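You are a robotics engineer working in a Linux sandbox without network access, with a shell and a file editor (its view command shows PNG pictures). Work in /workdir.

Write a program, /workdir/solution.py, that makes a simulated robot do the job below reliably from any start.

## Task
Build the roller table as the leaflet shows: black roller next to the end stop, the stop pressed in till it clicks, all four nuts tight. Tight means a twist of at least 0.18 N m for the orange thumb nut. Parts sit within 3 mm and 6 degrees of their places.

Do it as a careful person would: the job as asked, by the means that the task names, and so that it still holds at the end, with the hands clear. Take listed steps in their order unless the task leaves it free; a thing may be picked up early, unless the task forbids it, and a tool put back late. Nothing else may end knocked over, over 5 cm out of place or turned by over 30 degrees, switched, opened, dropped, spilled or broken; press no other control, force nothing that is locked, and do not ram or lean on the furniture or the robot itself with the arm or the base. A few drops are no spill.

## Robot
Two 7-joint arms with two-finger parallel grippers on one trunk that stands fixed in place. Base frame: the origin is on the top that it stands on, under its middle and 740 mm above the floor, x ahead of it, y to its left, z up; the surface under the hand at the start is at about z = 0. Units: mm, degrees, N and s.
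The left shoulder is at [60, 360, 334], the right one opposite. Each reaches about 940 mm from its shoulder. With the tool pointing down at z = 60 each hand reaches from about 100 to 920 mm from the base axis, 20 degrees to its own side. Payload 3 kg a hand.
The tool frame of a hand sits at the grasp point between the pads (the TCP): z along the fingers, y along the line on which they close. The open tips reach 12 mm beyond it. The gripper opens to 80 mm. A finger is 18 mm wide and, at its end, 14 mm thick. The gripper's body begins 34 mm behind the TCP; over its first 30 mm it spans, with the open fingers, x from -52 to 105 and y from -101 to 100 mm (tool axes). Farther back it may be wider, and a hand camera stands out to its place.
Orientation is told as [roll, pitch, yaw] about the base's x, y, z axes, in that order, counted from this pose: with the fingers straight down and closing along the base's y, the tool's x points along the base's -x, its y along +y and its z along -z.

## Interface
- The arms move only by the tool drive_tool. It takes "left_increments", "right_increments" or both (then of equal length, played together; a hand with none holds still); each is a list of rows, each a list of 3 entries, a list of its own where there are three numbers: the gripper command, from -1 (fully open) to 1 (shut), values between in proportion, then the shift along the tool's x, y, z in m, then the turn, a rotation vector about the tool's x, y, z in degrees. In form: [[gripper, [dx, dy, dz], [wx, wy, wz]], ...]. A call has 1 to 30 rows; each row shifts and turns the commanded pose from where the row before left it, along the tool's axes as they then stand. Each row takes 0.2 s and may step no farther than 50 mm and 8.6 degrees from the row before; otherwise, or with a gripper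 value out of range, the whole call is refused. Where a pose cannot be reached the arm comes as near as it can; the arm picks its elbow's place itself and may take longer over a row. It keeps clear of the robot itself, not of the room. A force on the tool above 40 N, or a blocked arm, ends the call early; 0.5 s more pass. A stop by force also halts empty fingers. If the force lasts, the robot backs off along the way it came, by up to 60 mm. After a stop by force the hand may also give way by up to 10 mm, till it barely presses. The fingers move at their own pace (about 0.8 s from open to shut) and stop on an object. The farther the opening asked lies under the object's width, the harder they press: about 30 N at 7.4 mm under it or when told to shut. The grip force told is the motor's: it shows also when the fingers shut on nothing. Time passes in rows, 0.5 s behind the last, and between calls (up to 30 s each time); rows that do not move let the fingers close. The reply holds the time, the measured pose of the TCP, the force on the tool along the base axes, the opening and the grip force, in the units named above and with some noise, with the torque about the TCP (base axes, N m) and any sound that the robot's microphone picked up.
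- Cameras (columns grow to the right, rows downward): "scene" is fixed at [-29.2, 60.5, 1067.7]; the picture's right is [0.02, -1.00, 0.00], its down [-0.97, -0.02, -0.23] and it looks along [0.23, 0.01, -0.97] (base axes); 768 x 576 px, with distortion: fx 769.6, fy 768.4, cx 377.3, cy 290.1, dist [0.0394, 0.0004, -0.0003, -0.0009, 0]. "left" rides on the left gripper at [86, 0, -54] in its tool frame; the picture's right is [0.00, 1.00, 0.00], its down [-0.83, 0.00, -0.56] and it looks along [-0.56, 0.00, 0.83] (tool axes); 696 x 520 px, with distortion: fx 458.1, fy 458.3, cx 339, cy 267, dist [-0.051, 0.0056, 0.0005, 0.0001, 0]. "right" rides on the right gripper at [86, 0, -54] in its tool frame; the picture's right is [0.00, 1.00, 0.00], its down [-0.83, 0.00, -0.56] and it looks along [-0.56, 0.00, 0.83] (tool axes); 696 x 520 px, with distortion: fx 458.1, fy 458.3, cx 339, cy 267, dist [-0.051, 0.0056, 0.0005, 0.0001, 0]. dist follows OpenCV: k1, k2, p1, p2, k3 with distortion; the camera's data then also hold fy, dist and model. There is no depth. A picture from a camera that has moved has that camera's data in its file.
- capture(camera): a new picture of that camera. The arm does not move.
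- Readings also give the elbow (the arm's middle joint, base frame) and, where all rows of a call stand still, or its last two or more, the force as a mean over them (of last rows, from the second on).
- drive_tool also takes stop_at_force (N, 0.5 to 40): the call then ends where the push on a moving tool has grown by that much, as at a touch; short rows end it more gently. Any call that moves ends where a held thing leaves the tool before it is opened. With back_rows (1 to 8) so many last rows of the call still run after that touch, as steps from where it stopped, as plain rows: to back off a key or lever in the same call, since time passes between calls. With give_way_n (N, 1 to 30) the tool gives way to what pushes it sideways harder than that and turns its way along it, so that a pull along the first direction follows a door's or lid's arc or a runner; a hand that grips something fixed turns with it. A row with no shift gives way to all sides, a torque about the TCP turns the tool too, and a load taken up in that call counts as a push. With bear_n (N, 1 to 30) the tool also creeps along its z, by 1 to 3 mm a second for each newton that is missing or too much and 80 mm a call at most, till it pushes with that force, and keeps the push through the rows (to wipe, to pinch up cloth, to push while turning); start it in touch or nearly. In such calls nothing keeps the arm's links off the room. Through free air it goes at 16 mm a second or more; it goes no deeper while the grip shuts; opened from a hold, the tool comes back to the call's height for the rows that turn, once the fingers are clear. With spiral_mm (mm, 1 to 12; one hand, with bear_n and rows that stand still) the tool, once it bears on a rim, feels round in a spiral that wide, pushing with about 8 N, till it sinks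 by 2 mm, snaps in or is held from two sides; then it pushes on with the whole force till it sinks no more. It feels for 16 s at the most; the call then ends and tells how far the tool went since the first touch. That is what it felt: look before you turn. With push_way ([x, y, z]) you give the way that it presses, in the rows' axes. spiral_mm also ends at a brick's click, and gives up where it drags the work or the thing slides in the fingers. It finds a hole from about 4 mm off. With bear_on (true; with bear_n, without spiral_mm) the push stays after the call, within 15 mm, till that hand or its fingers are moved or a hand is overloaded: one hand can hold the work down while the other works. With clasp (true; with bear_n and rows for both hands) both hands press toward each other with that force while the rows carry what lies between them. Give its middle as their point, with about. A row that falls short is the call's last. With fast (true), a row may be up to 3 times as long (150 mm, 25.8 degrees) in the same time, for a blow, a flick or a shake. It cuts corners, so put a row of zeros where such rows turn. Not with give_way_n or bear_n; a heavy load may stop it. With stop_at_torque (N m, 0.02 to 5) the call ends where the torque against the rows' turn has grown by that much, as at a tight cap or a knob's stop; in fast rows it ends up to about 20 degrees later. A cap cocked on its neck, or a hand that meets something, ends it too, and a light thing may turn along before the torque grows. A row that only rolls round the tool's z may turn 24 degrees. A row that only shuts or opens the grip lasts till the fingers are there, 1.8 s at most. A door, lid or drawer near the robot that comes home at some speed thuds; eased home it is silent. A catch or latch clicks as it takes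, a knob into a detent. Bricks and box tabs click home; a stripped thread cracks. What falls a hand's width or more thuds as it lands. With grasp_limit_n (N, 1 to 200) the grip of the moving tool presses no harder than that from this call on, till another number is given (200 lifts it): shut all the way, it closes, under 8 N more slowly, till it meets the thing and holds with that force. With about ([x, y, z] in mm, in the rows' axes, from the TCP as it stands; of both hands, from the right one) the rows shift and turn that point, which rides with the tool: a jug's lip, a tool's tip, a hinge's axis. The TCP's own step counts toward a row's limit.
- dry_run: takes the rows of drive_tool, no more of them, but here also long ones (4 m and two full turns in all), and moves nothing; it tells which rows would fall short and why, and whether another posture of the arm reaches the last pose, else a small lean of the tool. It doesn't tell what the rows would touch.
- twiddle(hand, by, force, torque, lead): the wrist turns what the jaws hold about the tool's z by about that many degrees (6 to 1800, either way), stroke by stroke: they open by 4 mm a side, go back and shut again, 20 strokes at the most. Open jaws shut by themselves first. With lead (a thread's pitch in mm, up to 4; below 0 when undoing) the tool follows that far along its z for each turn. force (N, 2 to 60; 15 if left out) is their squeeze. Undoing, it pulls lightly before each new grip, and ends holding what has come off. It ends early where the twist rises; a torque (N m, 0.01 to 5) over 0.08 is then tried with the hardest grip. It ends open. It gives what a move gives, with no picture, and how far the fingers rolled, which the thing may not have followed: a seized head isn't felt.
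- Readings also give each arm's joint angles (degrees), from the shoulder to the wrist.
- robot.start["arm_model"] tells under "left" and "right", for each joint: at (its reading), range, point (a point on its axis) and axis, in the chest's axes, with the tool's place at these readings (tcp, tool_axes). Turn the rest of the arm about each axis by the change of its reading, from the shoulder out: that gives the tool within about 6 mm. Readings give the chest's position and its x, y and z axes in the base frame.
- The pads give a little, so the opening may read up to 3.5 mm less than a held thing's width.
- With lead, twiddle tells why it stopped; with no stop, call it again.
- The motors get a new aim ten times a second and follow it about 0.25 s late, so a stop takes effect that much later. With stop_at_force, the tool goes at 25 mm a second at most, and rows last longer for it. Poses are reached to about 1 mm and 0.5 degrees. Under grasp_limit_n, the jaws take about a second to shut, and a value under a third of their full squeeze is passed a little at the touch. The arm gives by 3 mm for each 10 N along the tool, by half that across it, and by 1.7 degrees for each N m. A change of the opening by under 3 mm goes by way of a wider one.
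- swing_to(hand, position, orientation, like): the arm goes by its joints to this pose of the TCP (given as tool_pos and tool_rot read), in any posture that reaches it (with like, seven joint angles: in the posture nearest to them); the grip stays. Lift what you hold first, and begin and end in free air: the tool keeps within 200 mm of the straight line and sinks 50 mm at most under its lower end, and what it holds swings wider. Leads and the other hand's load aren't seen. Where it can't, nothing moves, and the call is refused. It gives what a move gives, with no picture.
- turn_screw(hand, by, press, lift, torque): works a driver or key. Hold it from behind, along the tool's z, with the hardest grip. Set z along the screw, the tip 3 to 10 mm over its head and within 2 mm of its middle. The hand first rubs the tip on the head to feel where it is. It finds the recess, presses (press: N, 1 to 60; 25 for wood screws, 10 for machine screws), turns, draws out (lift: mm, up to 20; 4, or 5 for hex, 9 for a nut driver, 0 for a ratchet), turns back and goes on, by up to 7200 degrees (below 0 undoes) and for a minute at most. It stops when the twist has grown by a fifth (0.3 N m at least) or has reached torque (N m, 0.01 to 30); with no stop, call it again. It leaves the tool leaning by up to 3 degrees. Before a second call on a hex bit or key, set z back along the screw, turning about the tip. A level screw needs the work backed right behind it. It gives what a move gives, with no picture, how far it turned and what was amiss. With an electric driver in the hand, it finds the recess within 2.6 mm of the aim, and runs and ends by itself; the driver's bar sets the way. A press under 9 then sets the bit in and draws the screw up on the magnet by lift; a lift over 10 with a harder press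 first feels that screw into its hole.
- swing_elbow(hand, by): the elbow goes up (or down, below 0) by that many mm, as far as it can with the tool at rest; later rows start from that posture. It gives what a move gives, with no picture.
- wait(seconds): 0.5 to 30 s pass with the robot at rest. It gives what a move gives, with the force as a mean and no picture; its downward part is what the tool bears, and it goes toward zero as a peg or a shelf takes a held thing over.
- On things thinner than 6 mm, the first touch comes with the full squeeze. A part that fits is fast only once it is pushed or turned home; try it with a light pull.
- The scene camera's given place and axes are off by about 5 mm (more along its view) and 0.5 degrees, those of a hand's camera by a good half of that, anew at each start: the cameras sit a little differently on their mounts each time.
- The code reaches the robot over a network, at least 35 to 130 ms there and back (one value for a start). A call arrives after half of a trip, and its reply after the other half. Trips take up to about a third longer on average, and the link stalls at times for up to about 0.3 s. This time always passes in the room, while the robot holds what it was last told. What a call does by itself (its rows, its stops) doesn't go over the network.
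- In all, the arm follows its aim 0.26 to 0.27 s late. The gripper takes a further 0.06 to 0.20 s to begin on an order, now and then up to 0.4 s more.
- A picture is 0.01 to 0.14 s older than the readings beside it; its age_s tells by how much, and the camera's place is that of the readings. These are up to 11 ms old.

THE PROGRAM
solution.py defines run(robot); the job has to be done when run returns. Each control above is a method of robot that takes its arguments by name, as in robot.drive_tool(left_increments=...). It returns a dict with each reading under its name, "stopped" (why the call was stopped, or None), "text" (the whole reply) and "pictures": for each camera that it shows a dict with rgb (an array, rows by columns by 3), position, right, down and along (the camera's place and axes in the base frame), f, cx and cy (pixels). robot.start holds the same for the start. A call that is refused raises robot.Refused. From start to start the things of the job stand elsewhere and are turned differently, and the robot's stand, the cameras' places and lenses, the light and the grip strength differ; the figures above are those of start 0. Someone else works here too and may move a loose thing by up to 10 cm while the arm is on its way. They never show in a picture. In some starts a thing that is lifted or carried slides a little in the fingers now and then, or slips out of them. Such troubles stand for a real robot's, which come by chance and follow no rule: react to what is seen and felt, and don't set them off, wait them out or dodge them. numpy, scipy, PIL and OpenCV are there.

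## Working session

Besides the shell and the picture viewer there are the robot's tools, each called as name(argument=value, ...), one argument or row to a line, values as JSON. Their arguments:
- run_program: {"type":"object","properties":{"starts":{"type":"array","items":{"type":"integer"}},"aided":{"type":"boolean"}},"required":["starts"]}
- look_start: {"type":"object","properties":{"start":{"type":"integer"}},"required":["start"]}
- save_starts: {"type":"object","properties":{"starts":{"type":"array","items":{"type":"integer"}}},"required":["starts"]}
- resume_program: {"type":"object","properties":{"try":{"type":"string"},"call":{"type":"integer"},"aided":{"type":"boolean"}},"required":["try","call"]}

Start 0 reads:
clock: 0.0
left_tool_pos: [623.5, 306.7, 292.0]
left_tool_rot: [0.0, 0.0, 0.0]
left_ft_force: [-0.5, -0.3, 0.1]
left_ft_torque: [-0.04, -0.01, 0.0]
left_finger_gap: 80.0
left_grip_force: 0.0
left_joint angles: [4.0, 5.4, 1.4, 117.9, -0.2, 56.7, 5.5]
left_elbow: [171.2, 351.0, 639.0]
right_tool_pos: [494.8, -261.8, 274.4]
right_tool_rot: [0.0, 0.0, 0.0]
right_ft_force: [0.0, -0.5, -0.3]
right_ft_torque: [-0.01, -0.03, -0.02]
right_finger_gap: 80.2
right_grip_force: 0.0
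right_joint angles: [6.2, -13.3, 6.4, 142.4, 1.9, 50.8, 11.3]
right_elbow: [66.5, -349.7, 661.1]
chest position: [-0.1, -0.1, 334.2]
chest axes: [[1.0, 0.0, 0.0], [0.0, 1.0, 0.0], [0.0, 0.0, 1.0]]
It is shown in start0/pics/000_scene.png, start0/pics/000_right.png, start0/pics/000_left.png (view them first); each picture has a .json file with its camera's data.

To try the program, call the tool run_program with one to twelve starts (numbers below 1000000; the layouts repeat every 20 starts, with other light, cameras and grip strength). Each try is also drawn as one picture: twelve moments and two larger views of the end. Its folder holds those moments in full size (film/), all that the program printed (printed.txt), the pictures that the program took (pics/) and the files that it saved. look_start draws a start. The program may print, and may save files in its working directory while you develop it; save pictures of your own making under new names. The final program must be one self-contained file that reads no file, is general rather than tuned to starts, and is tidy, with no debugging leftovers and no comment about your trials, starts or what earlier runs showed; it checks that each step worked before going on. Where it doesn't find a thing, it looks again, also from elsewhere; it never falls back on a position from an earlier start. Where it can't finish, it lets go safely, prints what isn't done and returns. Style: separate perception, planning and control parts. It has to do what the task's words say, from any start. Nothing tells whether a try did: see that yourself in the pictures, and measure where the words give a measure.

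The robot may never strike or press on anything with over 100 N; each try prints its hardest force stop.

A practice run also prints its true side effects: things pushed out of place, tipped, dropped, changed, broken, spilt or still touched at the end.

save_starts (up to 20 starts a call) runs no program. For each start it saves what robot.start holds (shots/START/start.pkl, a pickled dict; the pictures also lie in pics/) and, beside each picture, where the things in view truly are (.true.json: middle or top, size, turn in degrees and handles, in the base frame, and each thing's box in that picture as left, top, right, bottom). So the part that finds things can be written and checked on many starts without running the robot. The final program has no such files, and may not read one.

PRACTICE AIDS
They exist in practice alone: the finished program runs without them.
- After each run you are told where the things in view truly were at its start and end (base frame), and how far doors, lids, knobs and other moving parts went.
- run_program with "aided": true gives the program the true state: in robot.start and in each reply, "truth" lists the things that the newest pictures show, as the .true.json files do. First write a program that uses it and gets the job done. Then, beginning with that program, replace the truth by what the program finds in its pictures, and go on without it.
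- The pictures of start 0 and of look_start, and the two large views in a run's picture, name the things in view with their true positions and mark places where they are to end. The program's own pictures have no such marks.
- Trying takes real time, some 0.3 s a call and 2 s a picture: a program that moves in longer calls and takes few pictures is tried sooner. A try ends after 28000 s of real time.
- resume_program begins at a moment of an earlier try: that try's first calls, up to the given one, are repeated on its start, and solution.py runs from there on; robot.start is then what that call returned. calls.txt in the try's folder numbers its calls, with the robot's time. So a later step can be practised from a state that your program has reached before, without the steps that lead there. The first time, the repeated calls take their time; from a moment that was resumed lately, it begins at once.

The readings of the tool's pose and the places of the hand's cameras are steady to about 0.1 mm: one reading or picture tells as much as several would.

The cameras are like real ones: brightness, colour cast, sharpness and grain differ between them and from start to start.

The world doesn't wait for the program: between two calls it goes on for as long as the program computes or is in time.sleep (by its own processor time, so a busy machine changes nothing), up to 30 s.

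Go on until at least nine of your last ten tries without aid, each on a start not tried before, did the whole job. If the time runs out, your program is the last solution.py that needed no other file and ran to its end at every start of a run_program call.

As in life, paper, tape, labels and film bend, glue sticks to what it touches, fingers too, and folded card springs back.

```bash
cd /workdir; ls -laR . | head -50; cat start0/pics/*.json; nproc; free -g; python3 -c "import cv2, scipy, numpy; print(cv2.__version__, scipy.__version__, numpy.__version__)"; pip list 2>/dev/null
```

```text
.:
total 16
drwxr-xr-x  4 agent agent 4096 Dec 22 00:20 .
drwxr-xr-x 22 root  root  4096 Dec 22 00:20 ..
drwxr-xr-x  2 agent agent 4096 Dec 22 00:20 pics
drwxr-xr-x  3 agent agent 4096 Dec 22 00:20 start0

./pics:
total 8
drwxr-xr-x 2 agent agent 4096 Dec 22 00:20 .
drwxr-xr-x 4 agent agent 4096 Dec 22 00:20 ..

./start0:
total 12
drwxr-xr-x 3 agent agent 4096 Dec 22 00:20 .
drwxr-xr-x 4 agent agent 4096 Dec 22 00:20 ..
drwxr-xr-x 2 agent agent 4096 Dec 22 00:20 pics

./start0/pics:
total 1228
drwxr-xr-x 2 agent agent   4096 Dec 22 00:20 .
drwxr-xr-x 3 agent agent   4096 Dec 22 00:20 ..
-rw-r--r-- 1 agent agent    269 Jan  1  1970 000_left.json
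-rw-r--r-- 1 agent agent 356913 Jan  1  1970 000_left.png
-rw-r--r-- 1 agent agent    270 Jan  1  1970 000_right.json
-rw-r--r-- 1 agent agent 339247 Jan  1  1970 000_right.png
-rw-r--r-- 1 agent agent    273 Jan  1  1970 000_scene.json
-rw-r--r-- 1 agent agent 535997 Jan  1  1970 000_scene.png
{"position": [536.7, 306.2, 345.8], "right": [0.0012, 1.0, 0.0015], "down": [0.8269, -0.0019, 0.5624], "along": [0.5624, 0.0006, -0.8269], "f": 458.1, "cx": 339.0, "cy": 267.0, "fy": 458.3, "dist": [-0.051, 0.0056, 0.0005, 0.0001, 0], "model": "radial", "age_s": 0.039}{"position": [409.2, -262.5, 328.5], "right": [0.0007, 1.0, 0.0016], "down": [0.8271, -0.0016, 0.5621], "along": [0.5621, 0.0009, -0.8271], "f": 458.1, "cx": 339.0, "cy": 267.0, "fy": 458.3, "dist": [-0.051, 0.0056, 0.0005, 0.0001, 0], "model": "radial", "age_s": 0.027}{"position": [-29.2, 60.5, 1067.7], "right": [0.0213, -0.9998, 0.0], "down": [-0.9723, -0.0207, -0.2327], "along": [0.2327, 0.005, -0.9725], "f": 769.6, "cx": 377.3, "cy": 290.1, "fy": 768.4, "dist": [0.0394, 0.0004, -0.0003, -0.0009, 0], "model": "radial", "age_s": 0.048}2
               total        used        free      shared  buff/cache   available
Mem:               3           0           3           0           0           3
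Swap:              0           0           0
4.12.0 1.16.1 2.3.5
```

View /workdir/start0/pics/000_scene.png

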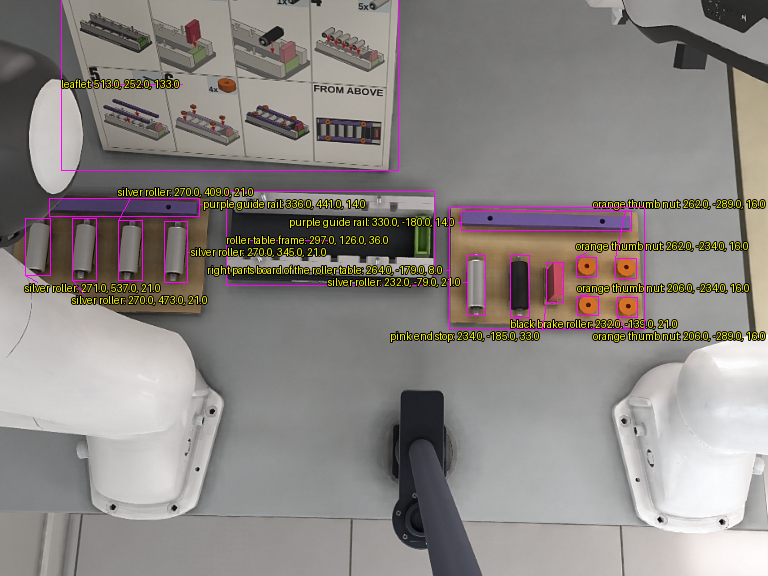

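View /workdir/start0/pics/000_right.png

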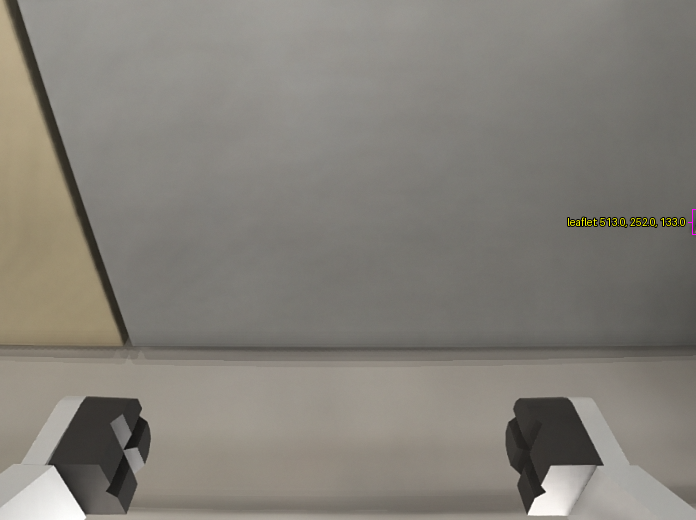

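View /workdir/start0/pics/000_left.png

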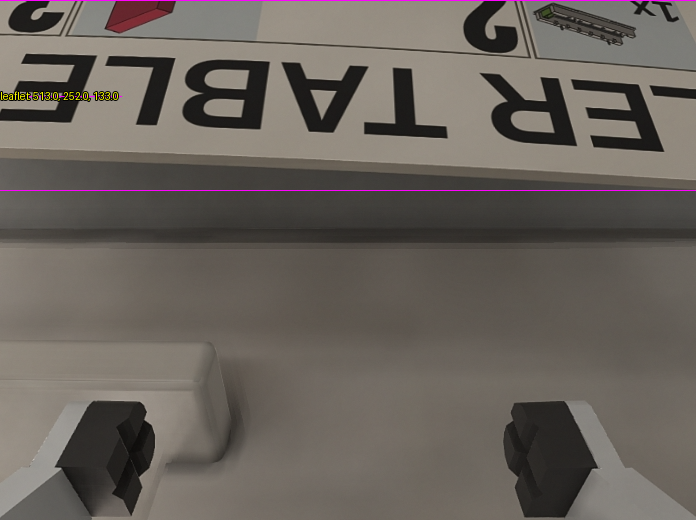

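save_starts(
  starts=[0,1,2,3,4,5,6,7,8,9,10,11,12,13,14,15,16,17,18,19],
)

```text
shots/0: start.pkl, pics/000_scene.true.json, pics/000_right.true.json, pics/000_left.true.json
shots/1: start.pkl, pics/000_scene.true.json, pics/000_right.true.json, pics/000_left.true.json
shots/2: start.pkl, pics/000_scene.true.json, pics/000_right.true.json, pics/000_left.true.json
shots/3: start.pkl, pics/000_scene.true.json, pics/000_right.true.json, pics/000_left.true.json
shots/4: start.pkl, pics/000_scene.true.json, pics/000_right.true.json, pics/000_left.true.json
shots/5: start.pkl, pics/000_scene.true.json, pics/000_right.true.json, pics/000_left.true.json
shots/6: start.pkl, pics/000_scene.true.json, pics/000_right.true.json, pics/000_left.true.json
shots/7: start.pkl, pics/000_scene.true.json, pics/000_right.true.json, pics/000_left.true.json
shots/8: start.pkl, pics/000_scene.true.json, pics/000_right.true.json, pics/000_left.true.json
shots/9: start.pkl, pics/000_scene.true.json, pics/000_right.true.json, pics/000_left.true.json
shots/10: start.pkl, pics/000_scene.true.json, pics/000_right.true.json, pics/000_left.true.json
shots/11: start.pkl, pics/000_scene.true.json, pics/000_right.true.json, pics/000_left.true.json
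shots/12: start.pkl, pics/000_scene.true.json, pics/000_right.true.json, pics/000_left.true.json
shots/13: start.pkl, pics/000_scene.true.json, pics/000_right.true.json, pics/000_left.true.json
shots/14: start.pkl, pics/000_scene.true.json, pics/000_right.true.json, pics/000_left.true.json
shots/15: start.pkl, pics/000_scene.true.json, pics/000_right.true.json, pics/000_left.true.json
shots/16: start.pkl, pics/000_scene.true.json, pics/000_right.true.json, pics/000_left.true.json
shots/17: start.pkl, pics/000_scene.true.json, pics/000_right.true.json, pics/000_left.true.json
shots/18: start.pkl, pics/000_scene.true.json, pics/000_right.true.json, pics/000_left.true.json
shots/19: start.pkl, pics/000_scene.true.json, pics/000_right.true.json, pics/000_left.true.json
```

```bash
cd /workdir; ls shots/0/pics; cat shots/0/pics/000_scene.true.json; python3 -c "
import pickle
d=pickle.load(open('shots/0/start.pkl','rb'))
for k,v in d.items():
    if k!='pictures': print(k, repr(v))
print({k:{a:(b.shape if hasattr(b,'shape') and b.size>9 else b) for a,b in v.items()} for k,v in d['pictures'].items()})
"
python3 -c "
from PIL import Image
for p in range(0,20,4):
    W=Image.new('RGB',(768*2,576*2))
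    for i in range(4):
        W.paste(Image.open(f'shots/{p+i}/pics/000_scene.png'),((i%2)*768,(i//2)*576))
    W.save(f'pics/m{p}.png')
"
```

```text
000_left.json
000_left.png
000_left.true.json
000_right.json
000_right.png
000_right.true.json
000_scene.json
000_scene.png
000_scene.true.json
{"time_s": 0.0, "things": [{"name": "roller table frame", "centre": [297.0, 126.0, 36.0], "size": [290.0, 125.0, 71.0], "yaw": -90.0, "tilt": 0, "foot_top_z": [0.0, 71.0], "box": [226, 191, 434, 285]}, {"name": "silver roller", "centre": [271.0, 537.0, 21.0], "size": [25.0, 87.0, 25.0], "yaw": -90.0, "tilt": 0, "foot_top_z": [9.0, 34.0], "box": [25, 218, 50, 275]}, {"name": "silver roller", "centre": [270.0, 473.0, 21.0], "size": [25.0, 87.0, 25.0], "yaw": -90.0, "tilt": 0, "foot_top_z": [9.0, 34.0], "box": [72, 218, 96, 280]}, {"name": "silver roller", "centre": [270.0, 409.0, 21.0], "size": [25.0, 87.0, 25.0], "yaw": -90.0, "tilt": 0, "foot_top_z": [9.0, 34.0], "box": [118, 220, 142, 280]}, {"name": "silver roller", "centre": [270.0, 345.0, 21.0], "size": [25.0, 87.0, 25.0], "yaw": -90.0, "tilt": 0, "foot_top_z": [9.0, 34.0], "box": [164, 221, 187, 282]}, {"name": "silver roller", "centre": [232.0, -79.0, 21.0], "size": [25.0, 87.0, 25.0], "yaw": -90.0, "tilt": 0, "foot_top_z": [9.0, 34.0], "box": [467, 255, 485, 315]}, {"name": "black brake roller", "centre": [232.0, -139.0, 21.0], "size": [25.0, 87.0, 25.0], "yaw": -90.0, "tilt": 0, "foot_top_z": [9.0, 34.0], "box": [510, 255, 529, 317]}, {"name": "purple guide rail", "centre": [336.0, 441.0, 14.0], "size": [240.0, 18.0, 12.0], "yaw": -90.0, "tilt": 0, "foot_top_z": [8.0, 20.0], "box": [49, 198, 199, 216]}, {"name": "purple guide rail", "centre": [330.0, -180.0, 14.0], "size": [240.0, 18.0, 12.0], "yaw": -90.0, "tilt": 0, "foot_top_z":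 [8.0, 20.0], "box": [461, 211, 631, 230]}, {"name": "orange thumb nut", "centre": [206.0, -234.0, 16.0], "size": [26.0, 26.0, 15.0], "yaw": -90.0, "tilt": 0, "foot_top_z": [8.0, 23.0], "box": [577, 296, 598, 315]}, {"name": "orange thumb nut", "centre": [206.0, -289.0, 16.0], "size": [26.0, 26.0, 15.0], "yaw": -90.0, "tilt": 0, "foot_top_z": [8.0, 23.0], "box": [617, 297, 637, 317]}, {"name": "orange thumb nut", "centre": [262.0, -234.0, 16.0], "size": [26.0, 26.0, 15.0], "yaw": -90.0, "tilt": 0, "foot_top_z": [8.0, 23.0], "box": [576, 257, 596, 276]}, {"name": "orange thumb nut", "centre": [262.0, -289.0, 16.0], "size": [26.0, 26.0, 15.0], "yaw": -90.0, "tilt": 0, "foot_top_z": [8.0, 23.0], "box": [615, 258, 636, 278]}, {"name": "pink end stop", "centre": [234.0, -185.0, 33.0], "size": [12.0, 46.0, 50.0], "yaw": -90.0, "tilt": 0, "foot_top_z": [8.0, 58.0], "box": [546, 262, 563, 302]}, {"name": "leaflet", "centre": [513.0, 252.0, 133.0], "size": [420.0, 193.0, 265.0], "yaw": -93.0, "tilt": 0, "foot_top_z": [0.0, 265.0], "box": [61, -5, 398, 170]}, {"name": "right parts board of the roller table", "centre": [264.0, -179.0, 8.0], "size": [270.0, 170.0, 16.0], "yaw": -90.0, "tilt": 0, "foot_top_z": [0.0, 16.0], "box": [449, 207, 644, 329]}]}stopped None
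text 'clock: 0.0\nleft_tool_pos: [623.5, 306.7, 292.0]\nleft_tool_rot: [0.0, 0.0, 0.0]\nleft_ft_force: [-0.5, -0.3, 0.1]\nleft_ft_torque: [-0.04, -0.01, 0.0]\nleft_finger_gap: 80.0\nleft_grip_force: 0.0\nleft_joint angles: [4.0, 5.4, 1.4, 117.9, -0.2, 56.7, 5.5]\nleft_elbow: [171.2, 351.0, 639.0]\nright_tool_pos: [494.8, -261.8, 274.4]\nright_tool_rot: [0.0, 0.0, 0.0]\nright_ft_force: [0.0, -0.5, -0.3]\nright_ft_torque: [-0.01, -0.03, -0.02]\nright_finger_gap: 80.2\nright_grip_force: 0.0\nright_joint angles: [6.2, -13.3, 6.4, 142.4, 1.9, 50.8, 11.3]\nright_elbow: [66.5, -349.7, 661.1]\nchest position: [-0.1, -0.1, 334.2]\nchest axes: [[1.0, 0.0, 0.0], [0.0, 1.0, 0.0], [0.0, 0.0, 1.0]]'
clock 0.0
left_tool_pos [623.5, 306.7, 292.0]
left_tool_rot [0.0, 0.0, 0.0]
left_ft_force [-0.5, -0.3, 0.1]
left_ft_torque [-0.04, -0.01, 0.0]
left_finger_gap 80.0
left_grip_force 0.0
left_joint angles [4.0, 5.4, 1.4, 117.9, -0.2, 56.7, 5.5]
left_elbow [171.2, 351.0, 639.0]
right_tool_pos [494.8, -261.8, 274.4]
right_tool_rot [0.0, 0.0, 0.0]
right_ft_force [0.0, -0.5, -0.3]
right_ft_torque [-0.01, -0.03, -0.02]
right_finger_gap 80.2
right_grip_force 0.0
right_joint angles [6.2, -13.3, 6.4, 142.4, 1.9, 50.8, 11.3]
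right_elbow [66.5, -349.7, 661.1]
chest position [-0.1, -0.1, 334.2]
chest axes [[1.0, 0.0, 0.0], [0.0, 1.0, 0.0], [0.0, 0.0, 1.0]]
arm_model {'left': {'at': [4.02, 5.36, 1.4, 117.92, -0.16, 56.71, 5.49], 'range': [[-164.0, 164.0], [-99.0, 99.0], [-164.0, 164.0], [6.0, 174.0], [-164.0, 164.0], [-33.0, 179.0], [-209.0, 119.0]], 'point': [[60.0, 360.0, 0.0], [60.0, 360.0, 0.0], [89.5, 357.9, 314.7], [171.2, 350.2, 306.9], [535.8, 315.2, 165.2], [535.8, 315.2, 165.2], [623.4, 306.8, 58.2]], 'axis': [[0.0, 0.0, -1.0], [0.0701, 0.9975, 0.0], [-0.0932, 0.0066, -0.9956], [0.0944, 0.9955, -0.0023], [-0.8321, 0.0802, 0.5488], [0.0959, 0.9954, 0.0], [-0.0001, 0.0, 1.0]], 'slides': [False, False, False, False, False, False, False], 'tcp': [623.5, 306.8, -41.8], 'tool_axes': [[-1.0, 0.0002, -0.0001], [0.0002, 1.0, 0.0], [0.0001, 0.0, -1.0]]}, 'right': {'at': [6.22, -13.25, 6.44, 142.43, 1.9, 50.76, 11.29], 'range': [[-164.0, 164.0], [-99.0, 99.0], [-164.0, 164.0], [6.0, 174.0], [-164.0, 164.0], [-33.0, 179.0], [-209.0, 119.0]], 'point': [[60.0, -360.0, 0.0], [60.0, -360.0, 0.0], [-12.0, -367.8, 307.6], [66.3, -350.0, 326.4], [408.6, -278.9, 147.4], [408.6, -278.9, 147.4], [494.9, -261.7, 40.4]], 'axis': [[0.0, 0.0, 1.0], [-0.1083, 0.9941, 0.0], [-0.2279, -0.0248, 0.9734], [-0.2162, 0.976, -0.0257], [0.7595, 0.1516, -0.6326], [-0.1957, 0.9807, 0.0], [0.0, -0.0001, -1.0]], 'slides': [False, False, False, False, False, False, False], 'tcp': [494.9, -261.7, -59.6], 'tool_axes': [[-1.0, 0.0, 0.0], [0.0, 1.0, -0.0001], [0.0, -0.0001, -1.0]]}}
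{'scene': {'position': array([ -29.2,   60.5, 1067.7]), 'right': array([ 0.0213, -0.9998,  0.    ]), 'down': array([-0.9723, -0.0207, -0.2327]), 'along': array([ 0.2327,  0.005 , -0.9725]), 'f': 769.6, 'cx': 377.3, 'cy': 290.1, 'fy': 768.4, 'dist': array([ 0.0394,  0.0004, -0.0003, -0.0009,  0.    ]), 'model': 'radial', 'age_s': 0.048, 'rgb': (576, 768, 3)}, 'right': {'position': array([ 409.2, -262.5,  328.5]), 'right': array([7.0e-04, 1.0e+00, 1.6e-03]), 'down': array([ 0.8271, -0.0016,  0.5621]), 'along': array([ 0.5621,  0.0009, -0.8271]), 'f': 458.1, 'cx': 339.0, 'cy': 267.0, 'fy': 458.3, 'dist': array([-0.051 ,  0.0056,  0.0005,  0.0001,  0.    ]), 'model': 'radial', 'age_s': 0.027, 'rgb': (520, 696, 3)}, 'left': {'position': array([536.7, 306.2, 345.8]), 'right': array([0.0012, 1.    , 0.0015]), 'down': array([ 0.8269, -0.0019,  0.5624]), 'along': array([ 5.624e-01,  6.000e-04, -8.269e-01]), 'f': 458.1, 'cx': 339.0, 'cy': 267.0, 'fy': 458.3, 'dist': array([-0.051 ,  0.0056,  0.0005,  0.0001,  0.    ]), 'model': 'radial', 'age_s': 0.039, 'rgb': (520, 696, 3)}}
```

View /workdir/pics/m0.png

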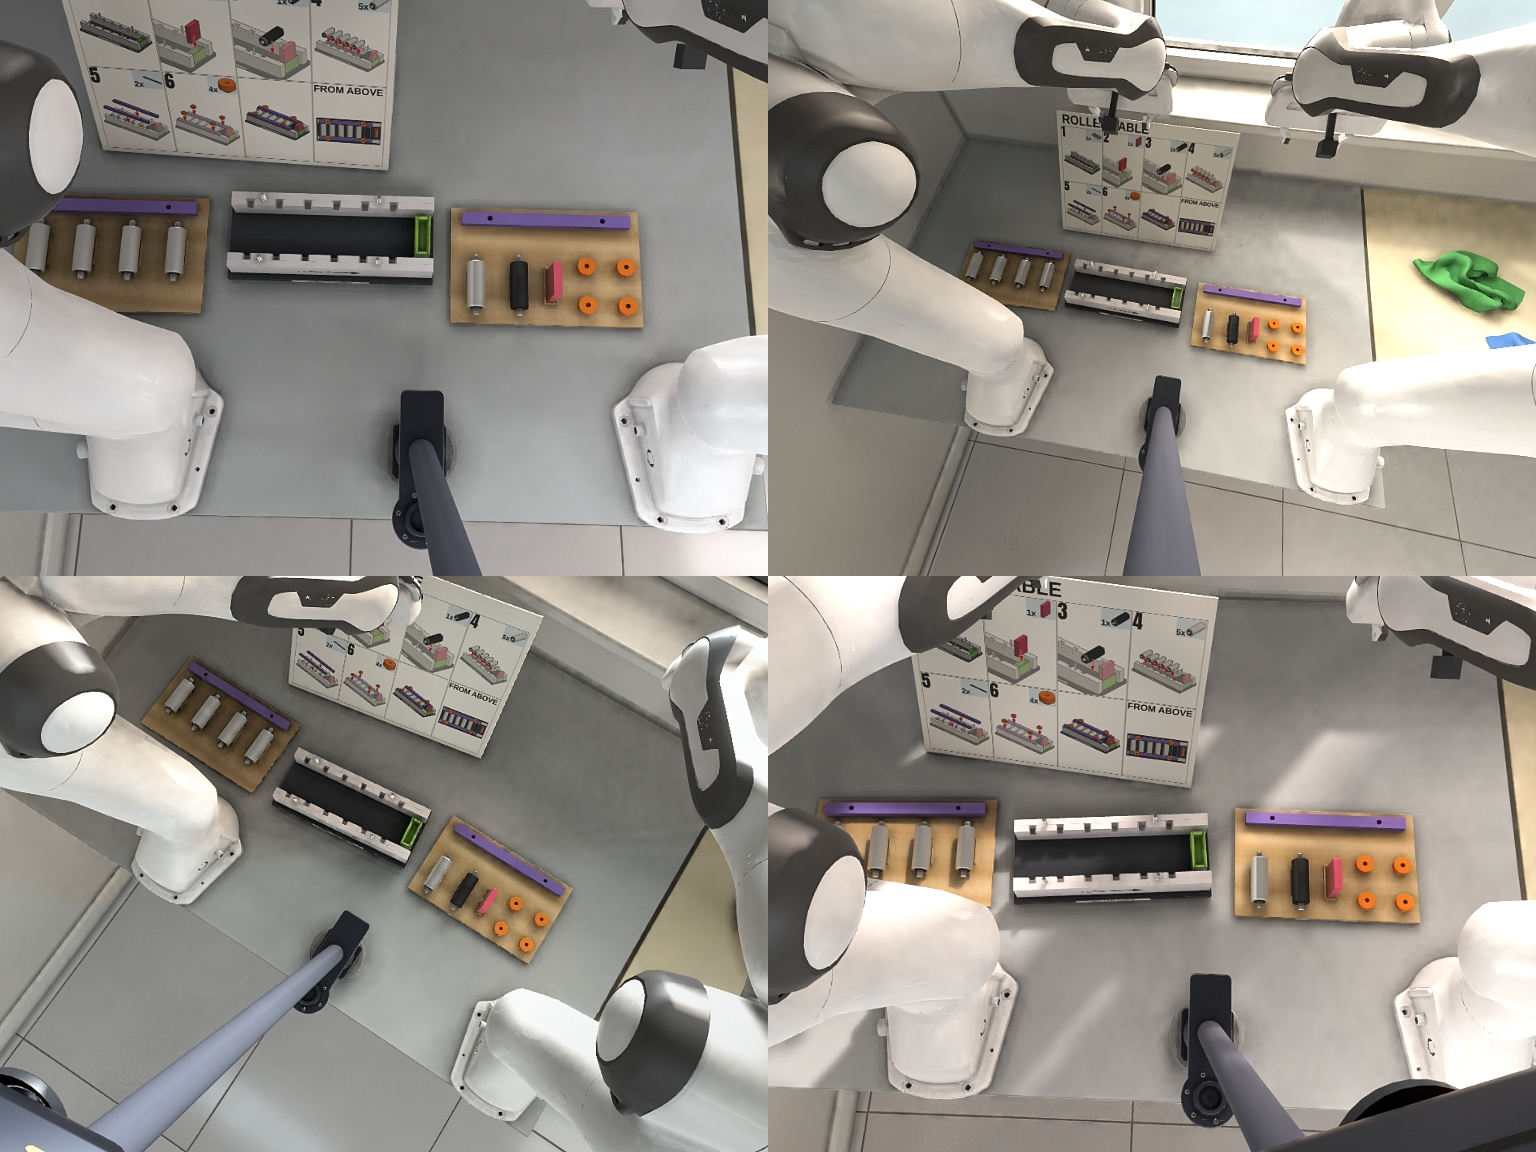

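View /workdir/pics/m4.png

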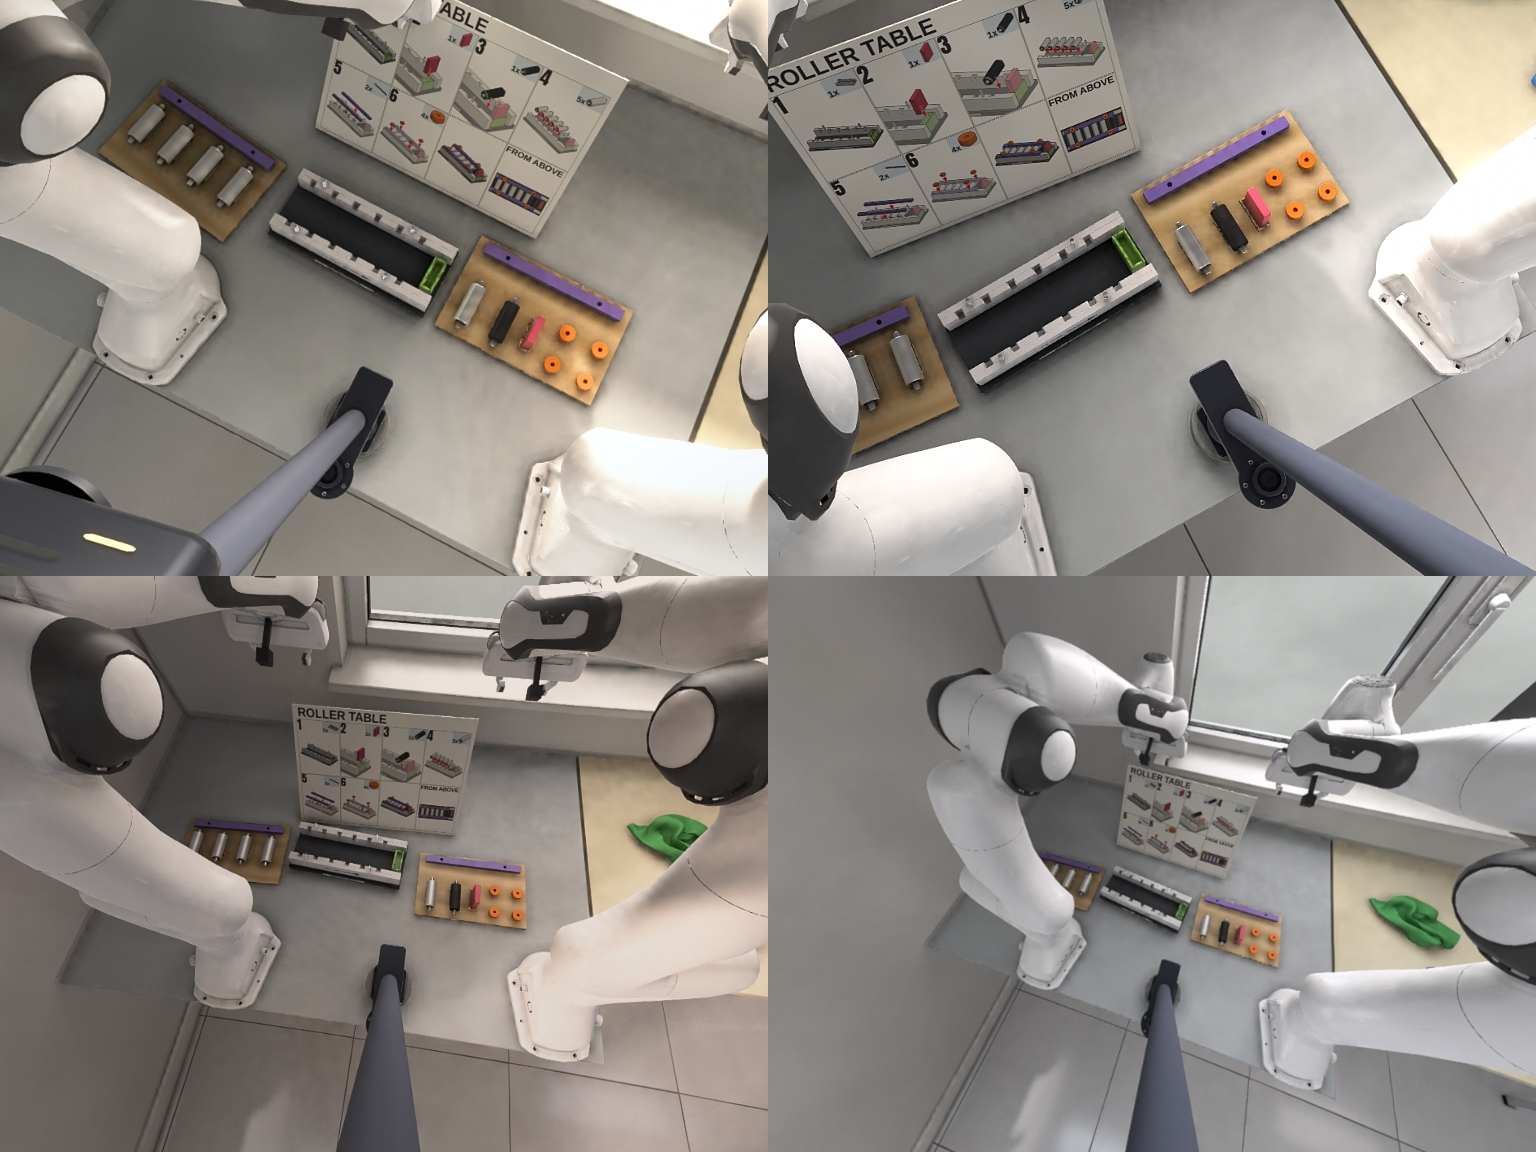

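```bash
cd /workdir; python3 -c "
import pickle,json,numpy as np
for s in range(20):
    d=pickle.load(open(f'shots/{s}/start.pkl','rb'))
    t=json.load(open(f'shots/{s}/pics/000_scene.true.json'))['things']
    p=d['pictures']['scene']
    print(s, 'cam',p['position'],p['f'],p['rgb'].shape,'L',d['left_tool_pos'],d['left_tool_rot'],'R',d['right_tool_pos'], d['chest position'], d['pictures']['left']['f'],d['pictures']['left']['rgb'].shape)
    print('    ',' | '.join(f\"{x['name'][:14]} {[int(c) for c in x['centre'][:2]]} {x['yaw']:.0f}\" for x in t if x['name'] not in ('silver roller','orange thumb nut','black brake roller','pink end stop','purple guide rail')))
"

```

```text
0 cam [ -29.2   60.5 1067.7] 769.6 (576, 768, 3) L [623.5, 306.7, 292.0] [0.0, 0.0, 0.0] R [494.8, -261.8, 274.4] [-0.1, -0.1, 334.2] 458.1 (520, 696, 3)
     roller table f [297, 126] -90 | leaflet [513, 252] -93 | right parts bo [264, -179] -90
1 cam [-99.3  10.3 887.2] 376.9 (576, 768, 3) L [526.7, 172.2, 329.0] [0.0, 0.0, 0.0] R [527.7, -199.3, 331.7] [-0.2, -0.1, 334.0] 458.1 (520, 696, 3)
     roller table f [283, 136] -91 | leaflet [544, 137] -90 | right parts bo [263, -176] -90
2 cam [  12.4  -71.3 1125.3] 584.5 (576, 768, 3) L [494.3, 262.9, 257.9] [0.0, 0.0, 0.0] R [558.9, -288.1, 341.4] [0.0, -0.0, 334.0] 458.1 (520, 696, 3)
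     roller table f [251, 135] -83 | leaflet [535, 199] -79 | left parts boa [256, 452] -90
3 cam [ -96.    77.6 1064.9] 749.3 (576, 768, 3) L [483.0, 272.5, 350.3] [0.0, 0.0, 0.0] R [474.9, -233.4, 284.5] [-0.1, -0.1, 334.0] 458.1 (520, 696, 3)
     roller table f [256, 143] -85 | leaflet [497, 226] -96 | right parts bo [263, -176] -90
4 cam [ -51.7  -64.2 1097.4] 691.3 (576, 768, 3) L [509.6, 231.7, 252.6] [0.0, 0.0, 0.0] R [597.4, -287.3, 309.9] [-0.0, -0.1, 334.1] 458.1 (520, 696, 3)
     roller table f [265, 123] -93 | leaflet [505, 78] -92 | left parts boa [272, 450] -100
5 cam [   5.7  120.2 1063.4] 769.6 (576, 768, 3) L [587.8, 314.6, 311.6] [0.0, 0.0, 0.0] R [490.2, -229.0, 343.7] [0.2, -0.0, 333.9] 458.1 (520, 696, 3)
     roller table f [265, 136] -86 | leaflet [522, 118] -94 | right parts bo [275, -174] -88
6 cam [-99.    9.  887.4] 372.1 (576, 768, 3) L [611.8, 309.6, 333.6] [0.0, 0.0, 0.0] R [661.0, -215.6, 270.7] [0.0, -0.1, 333.8] 458.1 (520, 696, 3)
     roller table f [310, 143] -94 | leaflet [502, 85] -89
7 cam [-95.   21.2 893.5] 278.9 (576, 768, 3) L [638.6, 229.3, 274.1] [0.0, 0.0, 0.1] R [562.2, -202.2, 323.2] [-0.1, -0.1, 333.9] 458.1 (520, 696, 3)Traceback (most recent call last):
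  File "<string>", line 8, in <module>
    print('    ',' | '.join(f"{x['name'][:14]} {[int(c) for c in x['centre'][:2]]} {x['yaw']:.0f}" for x in t if x['name'] not in ('silver roller','orange thumb nut','black brake roller','pink end stop','purple guide rail')))
                 ~~~~~~~~~~^^^^^^^^^^^^^^^^^^^^^^^^^^^^^^^^^^^^^^^^^^^^^^^^^^^^^^^^^^^^^^^^^^^^^^^^^^^^^^^^^^^^^^^^^^^^^^^^^^^^^^^^^^^^^^^^^^^^^^^^^^^^^^^^^^^^^^^^^^^^^^^^^^^^^^^^^^^^^^^^^^^^^^^^^^^^^^^^^^^^^^^^^^^^^^^^^^^^^
  File "<string>", line 8, in <genexpr>
    print('    ',' | '.join(f"{x['name'][:14]} {[int(c) for c in x['centre'][:2]]} {x['yaw']:.0f}" for x in t if x['name'] not in ('silver roller','orange thumb nut','black brake roller','pink end stop','purple guide rail')))
                                                                                    ~^^^^^^^
KeyError: 'yaw'
```

```bash
cd /workdir; python3 -c "
import pickle,json,numpy as np
for s in range(20):
    d=pickle.load(open(f'shots/{s}/start.pkl','rb'))
    t=json.load(open(f'shots/{s}/pics/000_scene.true.json'))['things']
    p=d['pictures']['scene']
    print(s, 'cam',p['position'],p['f'],p['model'],'L',d['left_tool_pos'],'R',d['right_tool_pos'], d['pictures']['left']['f'],d['pictures']['left']['rgb'].shape)
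    print('    ',' | '.join(f\"{x['name'][:9]} {[int(c) for c in x['centre'][:2]]} {x.get('yaw')}\" for x in t if x['name'] not in ('silver roller','orange thumb nut','black brake roller')))
"
cat shots/7/pics/000_scene.true.json

```

```text
0 cam [ -29.2   60.5 1067.7] 769.6 radial L [623.5, 306.7, 292.0] R [494.8, -261.8, 274.4] 458.1 (520, 696, 3)
     roller ta [297, 126] -90.0 | purple gu [336, 441] -90.0 | purple gu [330, -180] -90.0 | pink end  [234, -185] -90.0 | leaflet [513, 252] -93.0 | right par [264, -179] -90.0
1 cam [-99.3  10.3 887.2] 376.9 radial L [526.7, 172.2, 329.0] R [527.7, -199.3, 331.7] 458.1 (520, 696, 3)
     roller ta [283, 136] -91.0 | purple gu [357, 442] -89.0 | purple gu [329, -176] -90.0 | pink end  [233, -182] -90.0 | leaflet [544, 137] -90.0 | right par [263, -176] -90.0
2 cam [  12.4  -71.3 1125.3] 584.5 radial L [494.3, 262.9, 257.9] R [558.9, -288.1, 341.4] 458.1 (520, 696, 3)
     roller ta [251, 135] -83.0 | purple gu [322, 451] -90.0 | purple gu [329, -176] -90.0 | pink end  [233, -182] -90.0 | leaflet [535, 199] -79.0 | left part [256, 452] -90.0
3 cam [ -96.    77.6 1064.9] 749.3 radial L [483.0, 272.5, 350.3] R [474.9, -233.4, 284.5] 458.1 (520, 696, 3)
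     roller ta [256, 143] -85.0 | purple gu [321, 459] -88.0 | purple gu [329, -176] -90.0 | pink end  [233, -182] -90.0 | leaflet [497, 226] -96.0 | right par [263, -176] -90.0
4 cam [ -51.7  -64.2 1097.4] 691.3 radial L [509.6, 231.7, 252.6] R [597.4, -287.3, 309.9] 458.1 (520, 696, 3)
     roller ta [265, 123] -93.0 | purple gu [337, 438] -100.0 | purple gu [341, -180] -92.0 | pink end  [245, -182] -92.0 | leaflet [505, 78] -92.0 | left part [272, 450] -100.0
5 cam [   5.7  120.2 1063.4] 769.6 radial L [587.8, 314.6, 311.6] R [490.2, -229.0, 343.7] 458.1 (520, 696, 3)
     roller ta [265, 136] -86.0 | purple gu [350, 439] -93.0 | purple gu [341, -172] -88.0 | pink end  [245, -182] -88.0 | leaflet [522, 118] -94.0 | right par [275, -174] -88.0
6 cam [-99.    9.  887.4] 372.1 radial L [611.8, 309.6, 333.6] R [661.0, -215.6, 270.7] 458.1 (520, 696, 3)
     roller ta [310, 143] -94.0 | purple gu [353, 450] -88.0 | purple gu [329, -176] -90.0 | pink end  [233, -182] -90.0 | leaflet [502, 85] -89.0
7 cam [-95.   21.2 893.5] 278.9 radial L [638.6, 229.3, 274.1] R [562.2, -202.2, 323.2] 458.1 (520, 696, 3)
     roller ta [265, 136] -98.0 | purple gu [313, 446] -89.0 | purple gu [329, -176] -90.0 | pink end  [233, -182] -90.0 | leaflet [533, 97] -93.0 | second wi [779, -393] None | right par [263, -176] -90.0
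8 cam [ -38.5   64.3 1075.5] 769.6 radial L [506.3, 223.8, 263.9] R [491.0, -175.8, 327.8] 458.1 (520, 696, 3)
     roller ta [296, 133] -104.0 | purple gu [324, 456] -86.0 | purple gu [329, -176] -90.0 | pink end  [233, -182] -90.0 | leaflet [517, 216] -88.0 | right par [263, -176] -90.0 | left part [258, 452] -86.0
9 cam [ -22.6  -81.7 1045.8] 592.2 radial L [483.9, 239.3, 264.0] R [556.5, -205.0, 277.0] 458.1 (520, 696, 3)
     roller ta [272, 133] -79.0 | purple gu [361, 454] -93.0 | purple gu [329, -176] -90.0 | pink end  [233, -182] -90.0 | leaflet [508, 17] -98.0 | left part [295, 457] -93.0
10 cam [-103.2   19.1  885.9] 282.3 radial L [599.5, 264.2, 327.2] R [636.0, -240.7, 263.7] 458.1 (520, 696, 3)
     roller ta [258, 140] -93.0 | purple gu [328, 443] -96.0 | purple gu [329, -176] -90.0 | pink end  [233, -182] -90.0 | leaflet [514, 212] -86.0 | second wi [779, -394] None
11 cam [-100.6   15.2  885.2] 362.6 radial L [608.6, 229.9, 342.0] R [618.6, -224.0, 359.5] 458.1 (520, 696, 3)
     roller ta [302, 131] -98.0 | purple gu [336, 465] -85.0 | purple gu [329, -176] -90.0 | pink end  [233, -182] -90.0 | leaflet [543, 141] -93.0
12 cam [-100.9   22.2  888.6] 369.8 radial L [628.0, 253.2, 277.5] R [562.5, -256.8, 252.3] 458.1 (520, 696, 3)
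     roller ta [280, 127] -85.0 | purple gu [322, 464] -76.0 | purple gu [329, -176] -90.0 | pink end  [233, -182] -90.0 | leaflet [504, 232] -93.0 | right par [263, -176] -90.0
13 cam [-99.   10.3 887.5] 318.9 radial L [495.4, 260.4, 276.3] R [564.9, -277.3, 256.4] 458.1 (520, 696, 3)
     roller ta [296, 140] -87.0 | purple gu [329, 444] -90.0 | purple gu [329, -176] -90.0 | pink end  [233, -182] -90.0 | leaflet [541, 139] -91.0 | left part [263, 444] -90.0
14 cam [-97.9  15.1 889.2] 320.3 radial L [599.3, 313.5, 322.8] R [566.1, -234.4, 324.9] 458.1 (520, 696, 3)
     roller ta [278, 133] -86.0 | purple gu [324, 449] -91.0 | purple gu [329, -176] -90.0 | pink end  [233, -182] -90.0 | leaflet [513, 247] -98.0 | second wi [779, -393] None
15 cam [-151.5 -240.2 1009.3] 649.6 radial L [505.1, 241.5, 257.9] R [610.8, -302.6, 287.1] 458.1 (520, 696, 3)
     roller ta [256, 130] -88.0 | purple gu [345, 449] -96.0 | purple gu [329, -176] -90.0 | pink end  [233, -182] -90.0 | leaflet [551, 137] -101.0 | left part [280, 456] -96.0
16 cam [ -10.8  -27.5 1066.3] 590.6 radial L [501.7, 183.7, 347.1] R [520.1, -207.2, 271.4] 458.1 (520, 696, 3)
     roller ta [297, 127] -97.0 | purple gu [320, 453] -87.0 | purple gu [329, -176] -90.0 | pink end  [233, -182] -90.0 | leaflet [546, 113] -96.0 | right par [263, -176] -90.0
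17 cam [-437.1 -380.   525.8] 769.6 radial L [558.2, 263.8, 272.0] R [540.4, -247.9, 260.4] 458.1 (520, 696, 3)
     roller ta [273, 133] -99.0 | purple gu [341, 448] -91.0 | purple gu [329, -176] -90.0 | pink end  [233, -182] -90.0 | leaflet [552, 133] -98.0 | right par [263, -176] -90.0 | left part [275, 449] -91.0
18 cam [ -22.   -64.7 1054.6] 605.8 radial L [535.9, 225.4, 328.5] R [524.5, -176.5, 289.5] 458.1 (520, 696, 3)
     roller ta [275, 141] -91.0 | purple gu [344, 464] -87.0 | purple gu [334, -177] -91.0 | pink end  [238, -182] -91.0 | leaflet [551, 85] -103.0 | right par [268, -176] -91.0
19 cam [ -29.8   66.8 1100.5] 769.6 radial L [649.6, 228.6, 324.2] R [527.4, -241.5, 326.2] 458.1 (520, 696, 3)
     roller ta [291, 139] -81.0 | purple gu [346, 452] -91.0 | purple gu [329, -176] -90.0 | pink end  [233, -182] -90.0 | leaflet [515, 36] -85.0 | right par [263, -176] -90.0
{"time_s": 0.0, "things": [{"name": "roller table frame", "centre": [265.0, 136.0, 36.0], "size": [290.0, 125.0, 71.0], "yaw": -98.0, "tilt": 0, "foot_top_z": [0.0, 71.0], "box": [331, 289, 424, 358]}, {"name": "silver roller", "centre": [247.0, 477.0, 21.0], "size": [25.0, 87.0, 25.0], "yaw": -89.0, "tilt": 0, "foot_top_z": [9.0, 34.0], "box": [281, 288, 291, 302]}, {"name": "silver roller", "centre": [248.0, 413.0, 21.0], "size": [25.0, 87.0, 25.0], "yaw": -89.0, "tilt": 0, "foot_top_z": [9.0, 34.0], "box": [294, 292, 308, 313]}, {"name": "silver roller", "centre": [249.0, 349.0, 21.0], "size": [25.0, 87.0, 25.0], "yaw": -89.0, "tilt": 0, "foot_top_z": [9.0, 34.0], "box": [310, 297, 324, 320]}, {"name": "silver roller", "centre": [230.0, -76.0, 21.0], "size": [25.0, 87.0, 25.0], "yaw": -90.0, "tilt": 0, "foot_top_z": [9.0, 34.0], "box": [431, 338, 443, 363]}, {"name": "black brake roller",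 "centre": [230.0, -136.0, 21.0], "size": [25.0, 87.0, 25.0], "yaw": -90.0, "tilt": 0, "foot_top_z": [9.0, 34.0], "box": [450, 343, 462, 370]}, {"name": "purple guide rail", "centre": [313.0, 446.0, 14.0], "size": [240.0, 18.0, 12.0], "yaw": -89.0, "tilt": 0, "foot_top_z": [8.0, 20.0], "box": [269, 276, 332, 298]}, {"name": "purple guide rail", "centre": [329.0, -176.0, 14.0], "size": [240.0, 18.0, 12.0], "yaw": -90.0, "tilt": 0, "foot_top_z": [8.0, 20.0], "box": [436, 319, 511, 347]}, {"name": "orange thumb nut", "centre": [205.0, -231.0, 16.0], "size": [26.0, 26.0, 15.0], "yaw": -90.0, "tilt": 0, "foot_top_z": [8.0, 23.0], "box": [481, 369, 490, 378]}, {"name": "orange thumb nut", "centre": [205.0, -286.0, 16.0], "size": [26.0, 26.0, 15.0], "yaw": -90.0, "tilt": 0, "foot_top_z": [8.0, 23.0], "box": [499, 375, 509, 384]}, {"name": "orange thumb nut", "centre": [261.0, -231.0, 16.0], "size": [26.0, 26.0, 15.0], "yaw": -90.0, "tilt": 0, "foot_top_z": [8.0, 23.0], "box": [483, 352, 492, 361]}, {"name": "orange thumb nut", "centre": [261.0, -286.0, 16.0], "size": [26.0, 26.0, 15.0], "yaw": -90.0, "tilt": 0, "foot_top_z": [8.0, 23.0], "box": [500, 357, 510, 366]}, {"name": "pink end stop", "centre": [233.0, -182.0, 33.0], "size": [12.0, 46.0, 50.0], "yaw": -90.0, "tilt": 0, "foot_top_z": [8.0, 58.0], "box": [466, 349, 478, 368]}, {"name": "leaflet", "centre": [533.0, 97.0, 133.0], "size": [420.0, 193.0, 265.0], "yaw": -93.0, "tilt": 0, "foot_top_z": [0.0, 265.0], "box": [348, 187, 490, 303]}, {"name": "second window handle", "centre": [779.0, -393.0, 607.0], "handles": [[771.0, -394.0, 568.0]], "moves": "turns", "axis": [-1.0, 0.0, 0.0], "pivot": [813.0, -394.0, 648.0], "now": 0.0, "shut_open": [0.0, 90.0], "box": [665, 17, 744, 106]}, {"name": "right parts board of the roller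 table", "centre": [263.0, -176.0, 8.0], "size": [270.0, 170.0, 16.0], "yaw": -90.0, "tilt": 0, "foot_top_z": [0.0, 16.0], "box": [422, 317, 514, 392]}]}
```

```bash
cd /workdir; python3 -c "
from PIL import Image
W=Image.new('RGB',(512*4,384*3))
for i in range(12):
    W.paste(Image.open(f'shots/{8+i}/pics/000_scene.png').resize((512,384)),((i%4)*512,(i//4)*384))
W.save('pics/m8.png')
"
```

```text
(no output)
```

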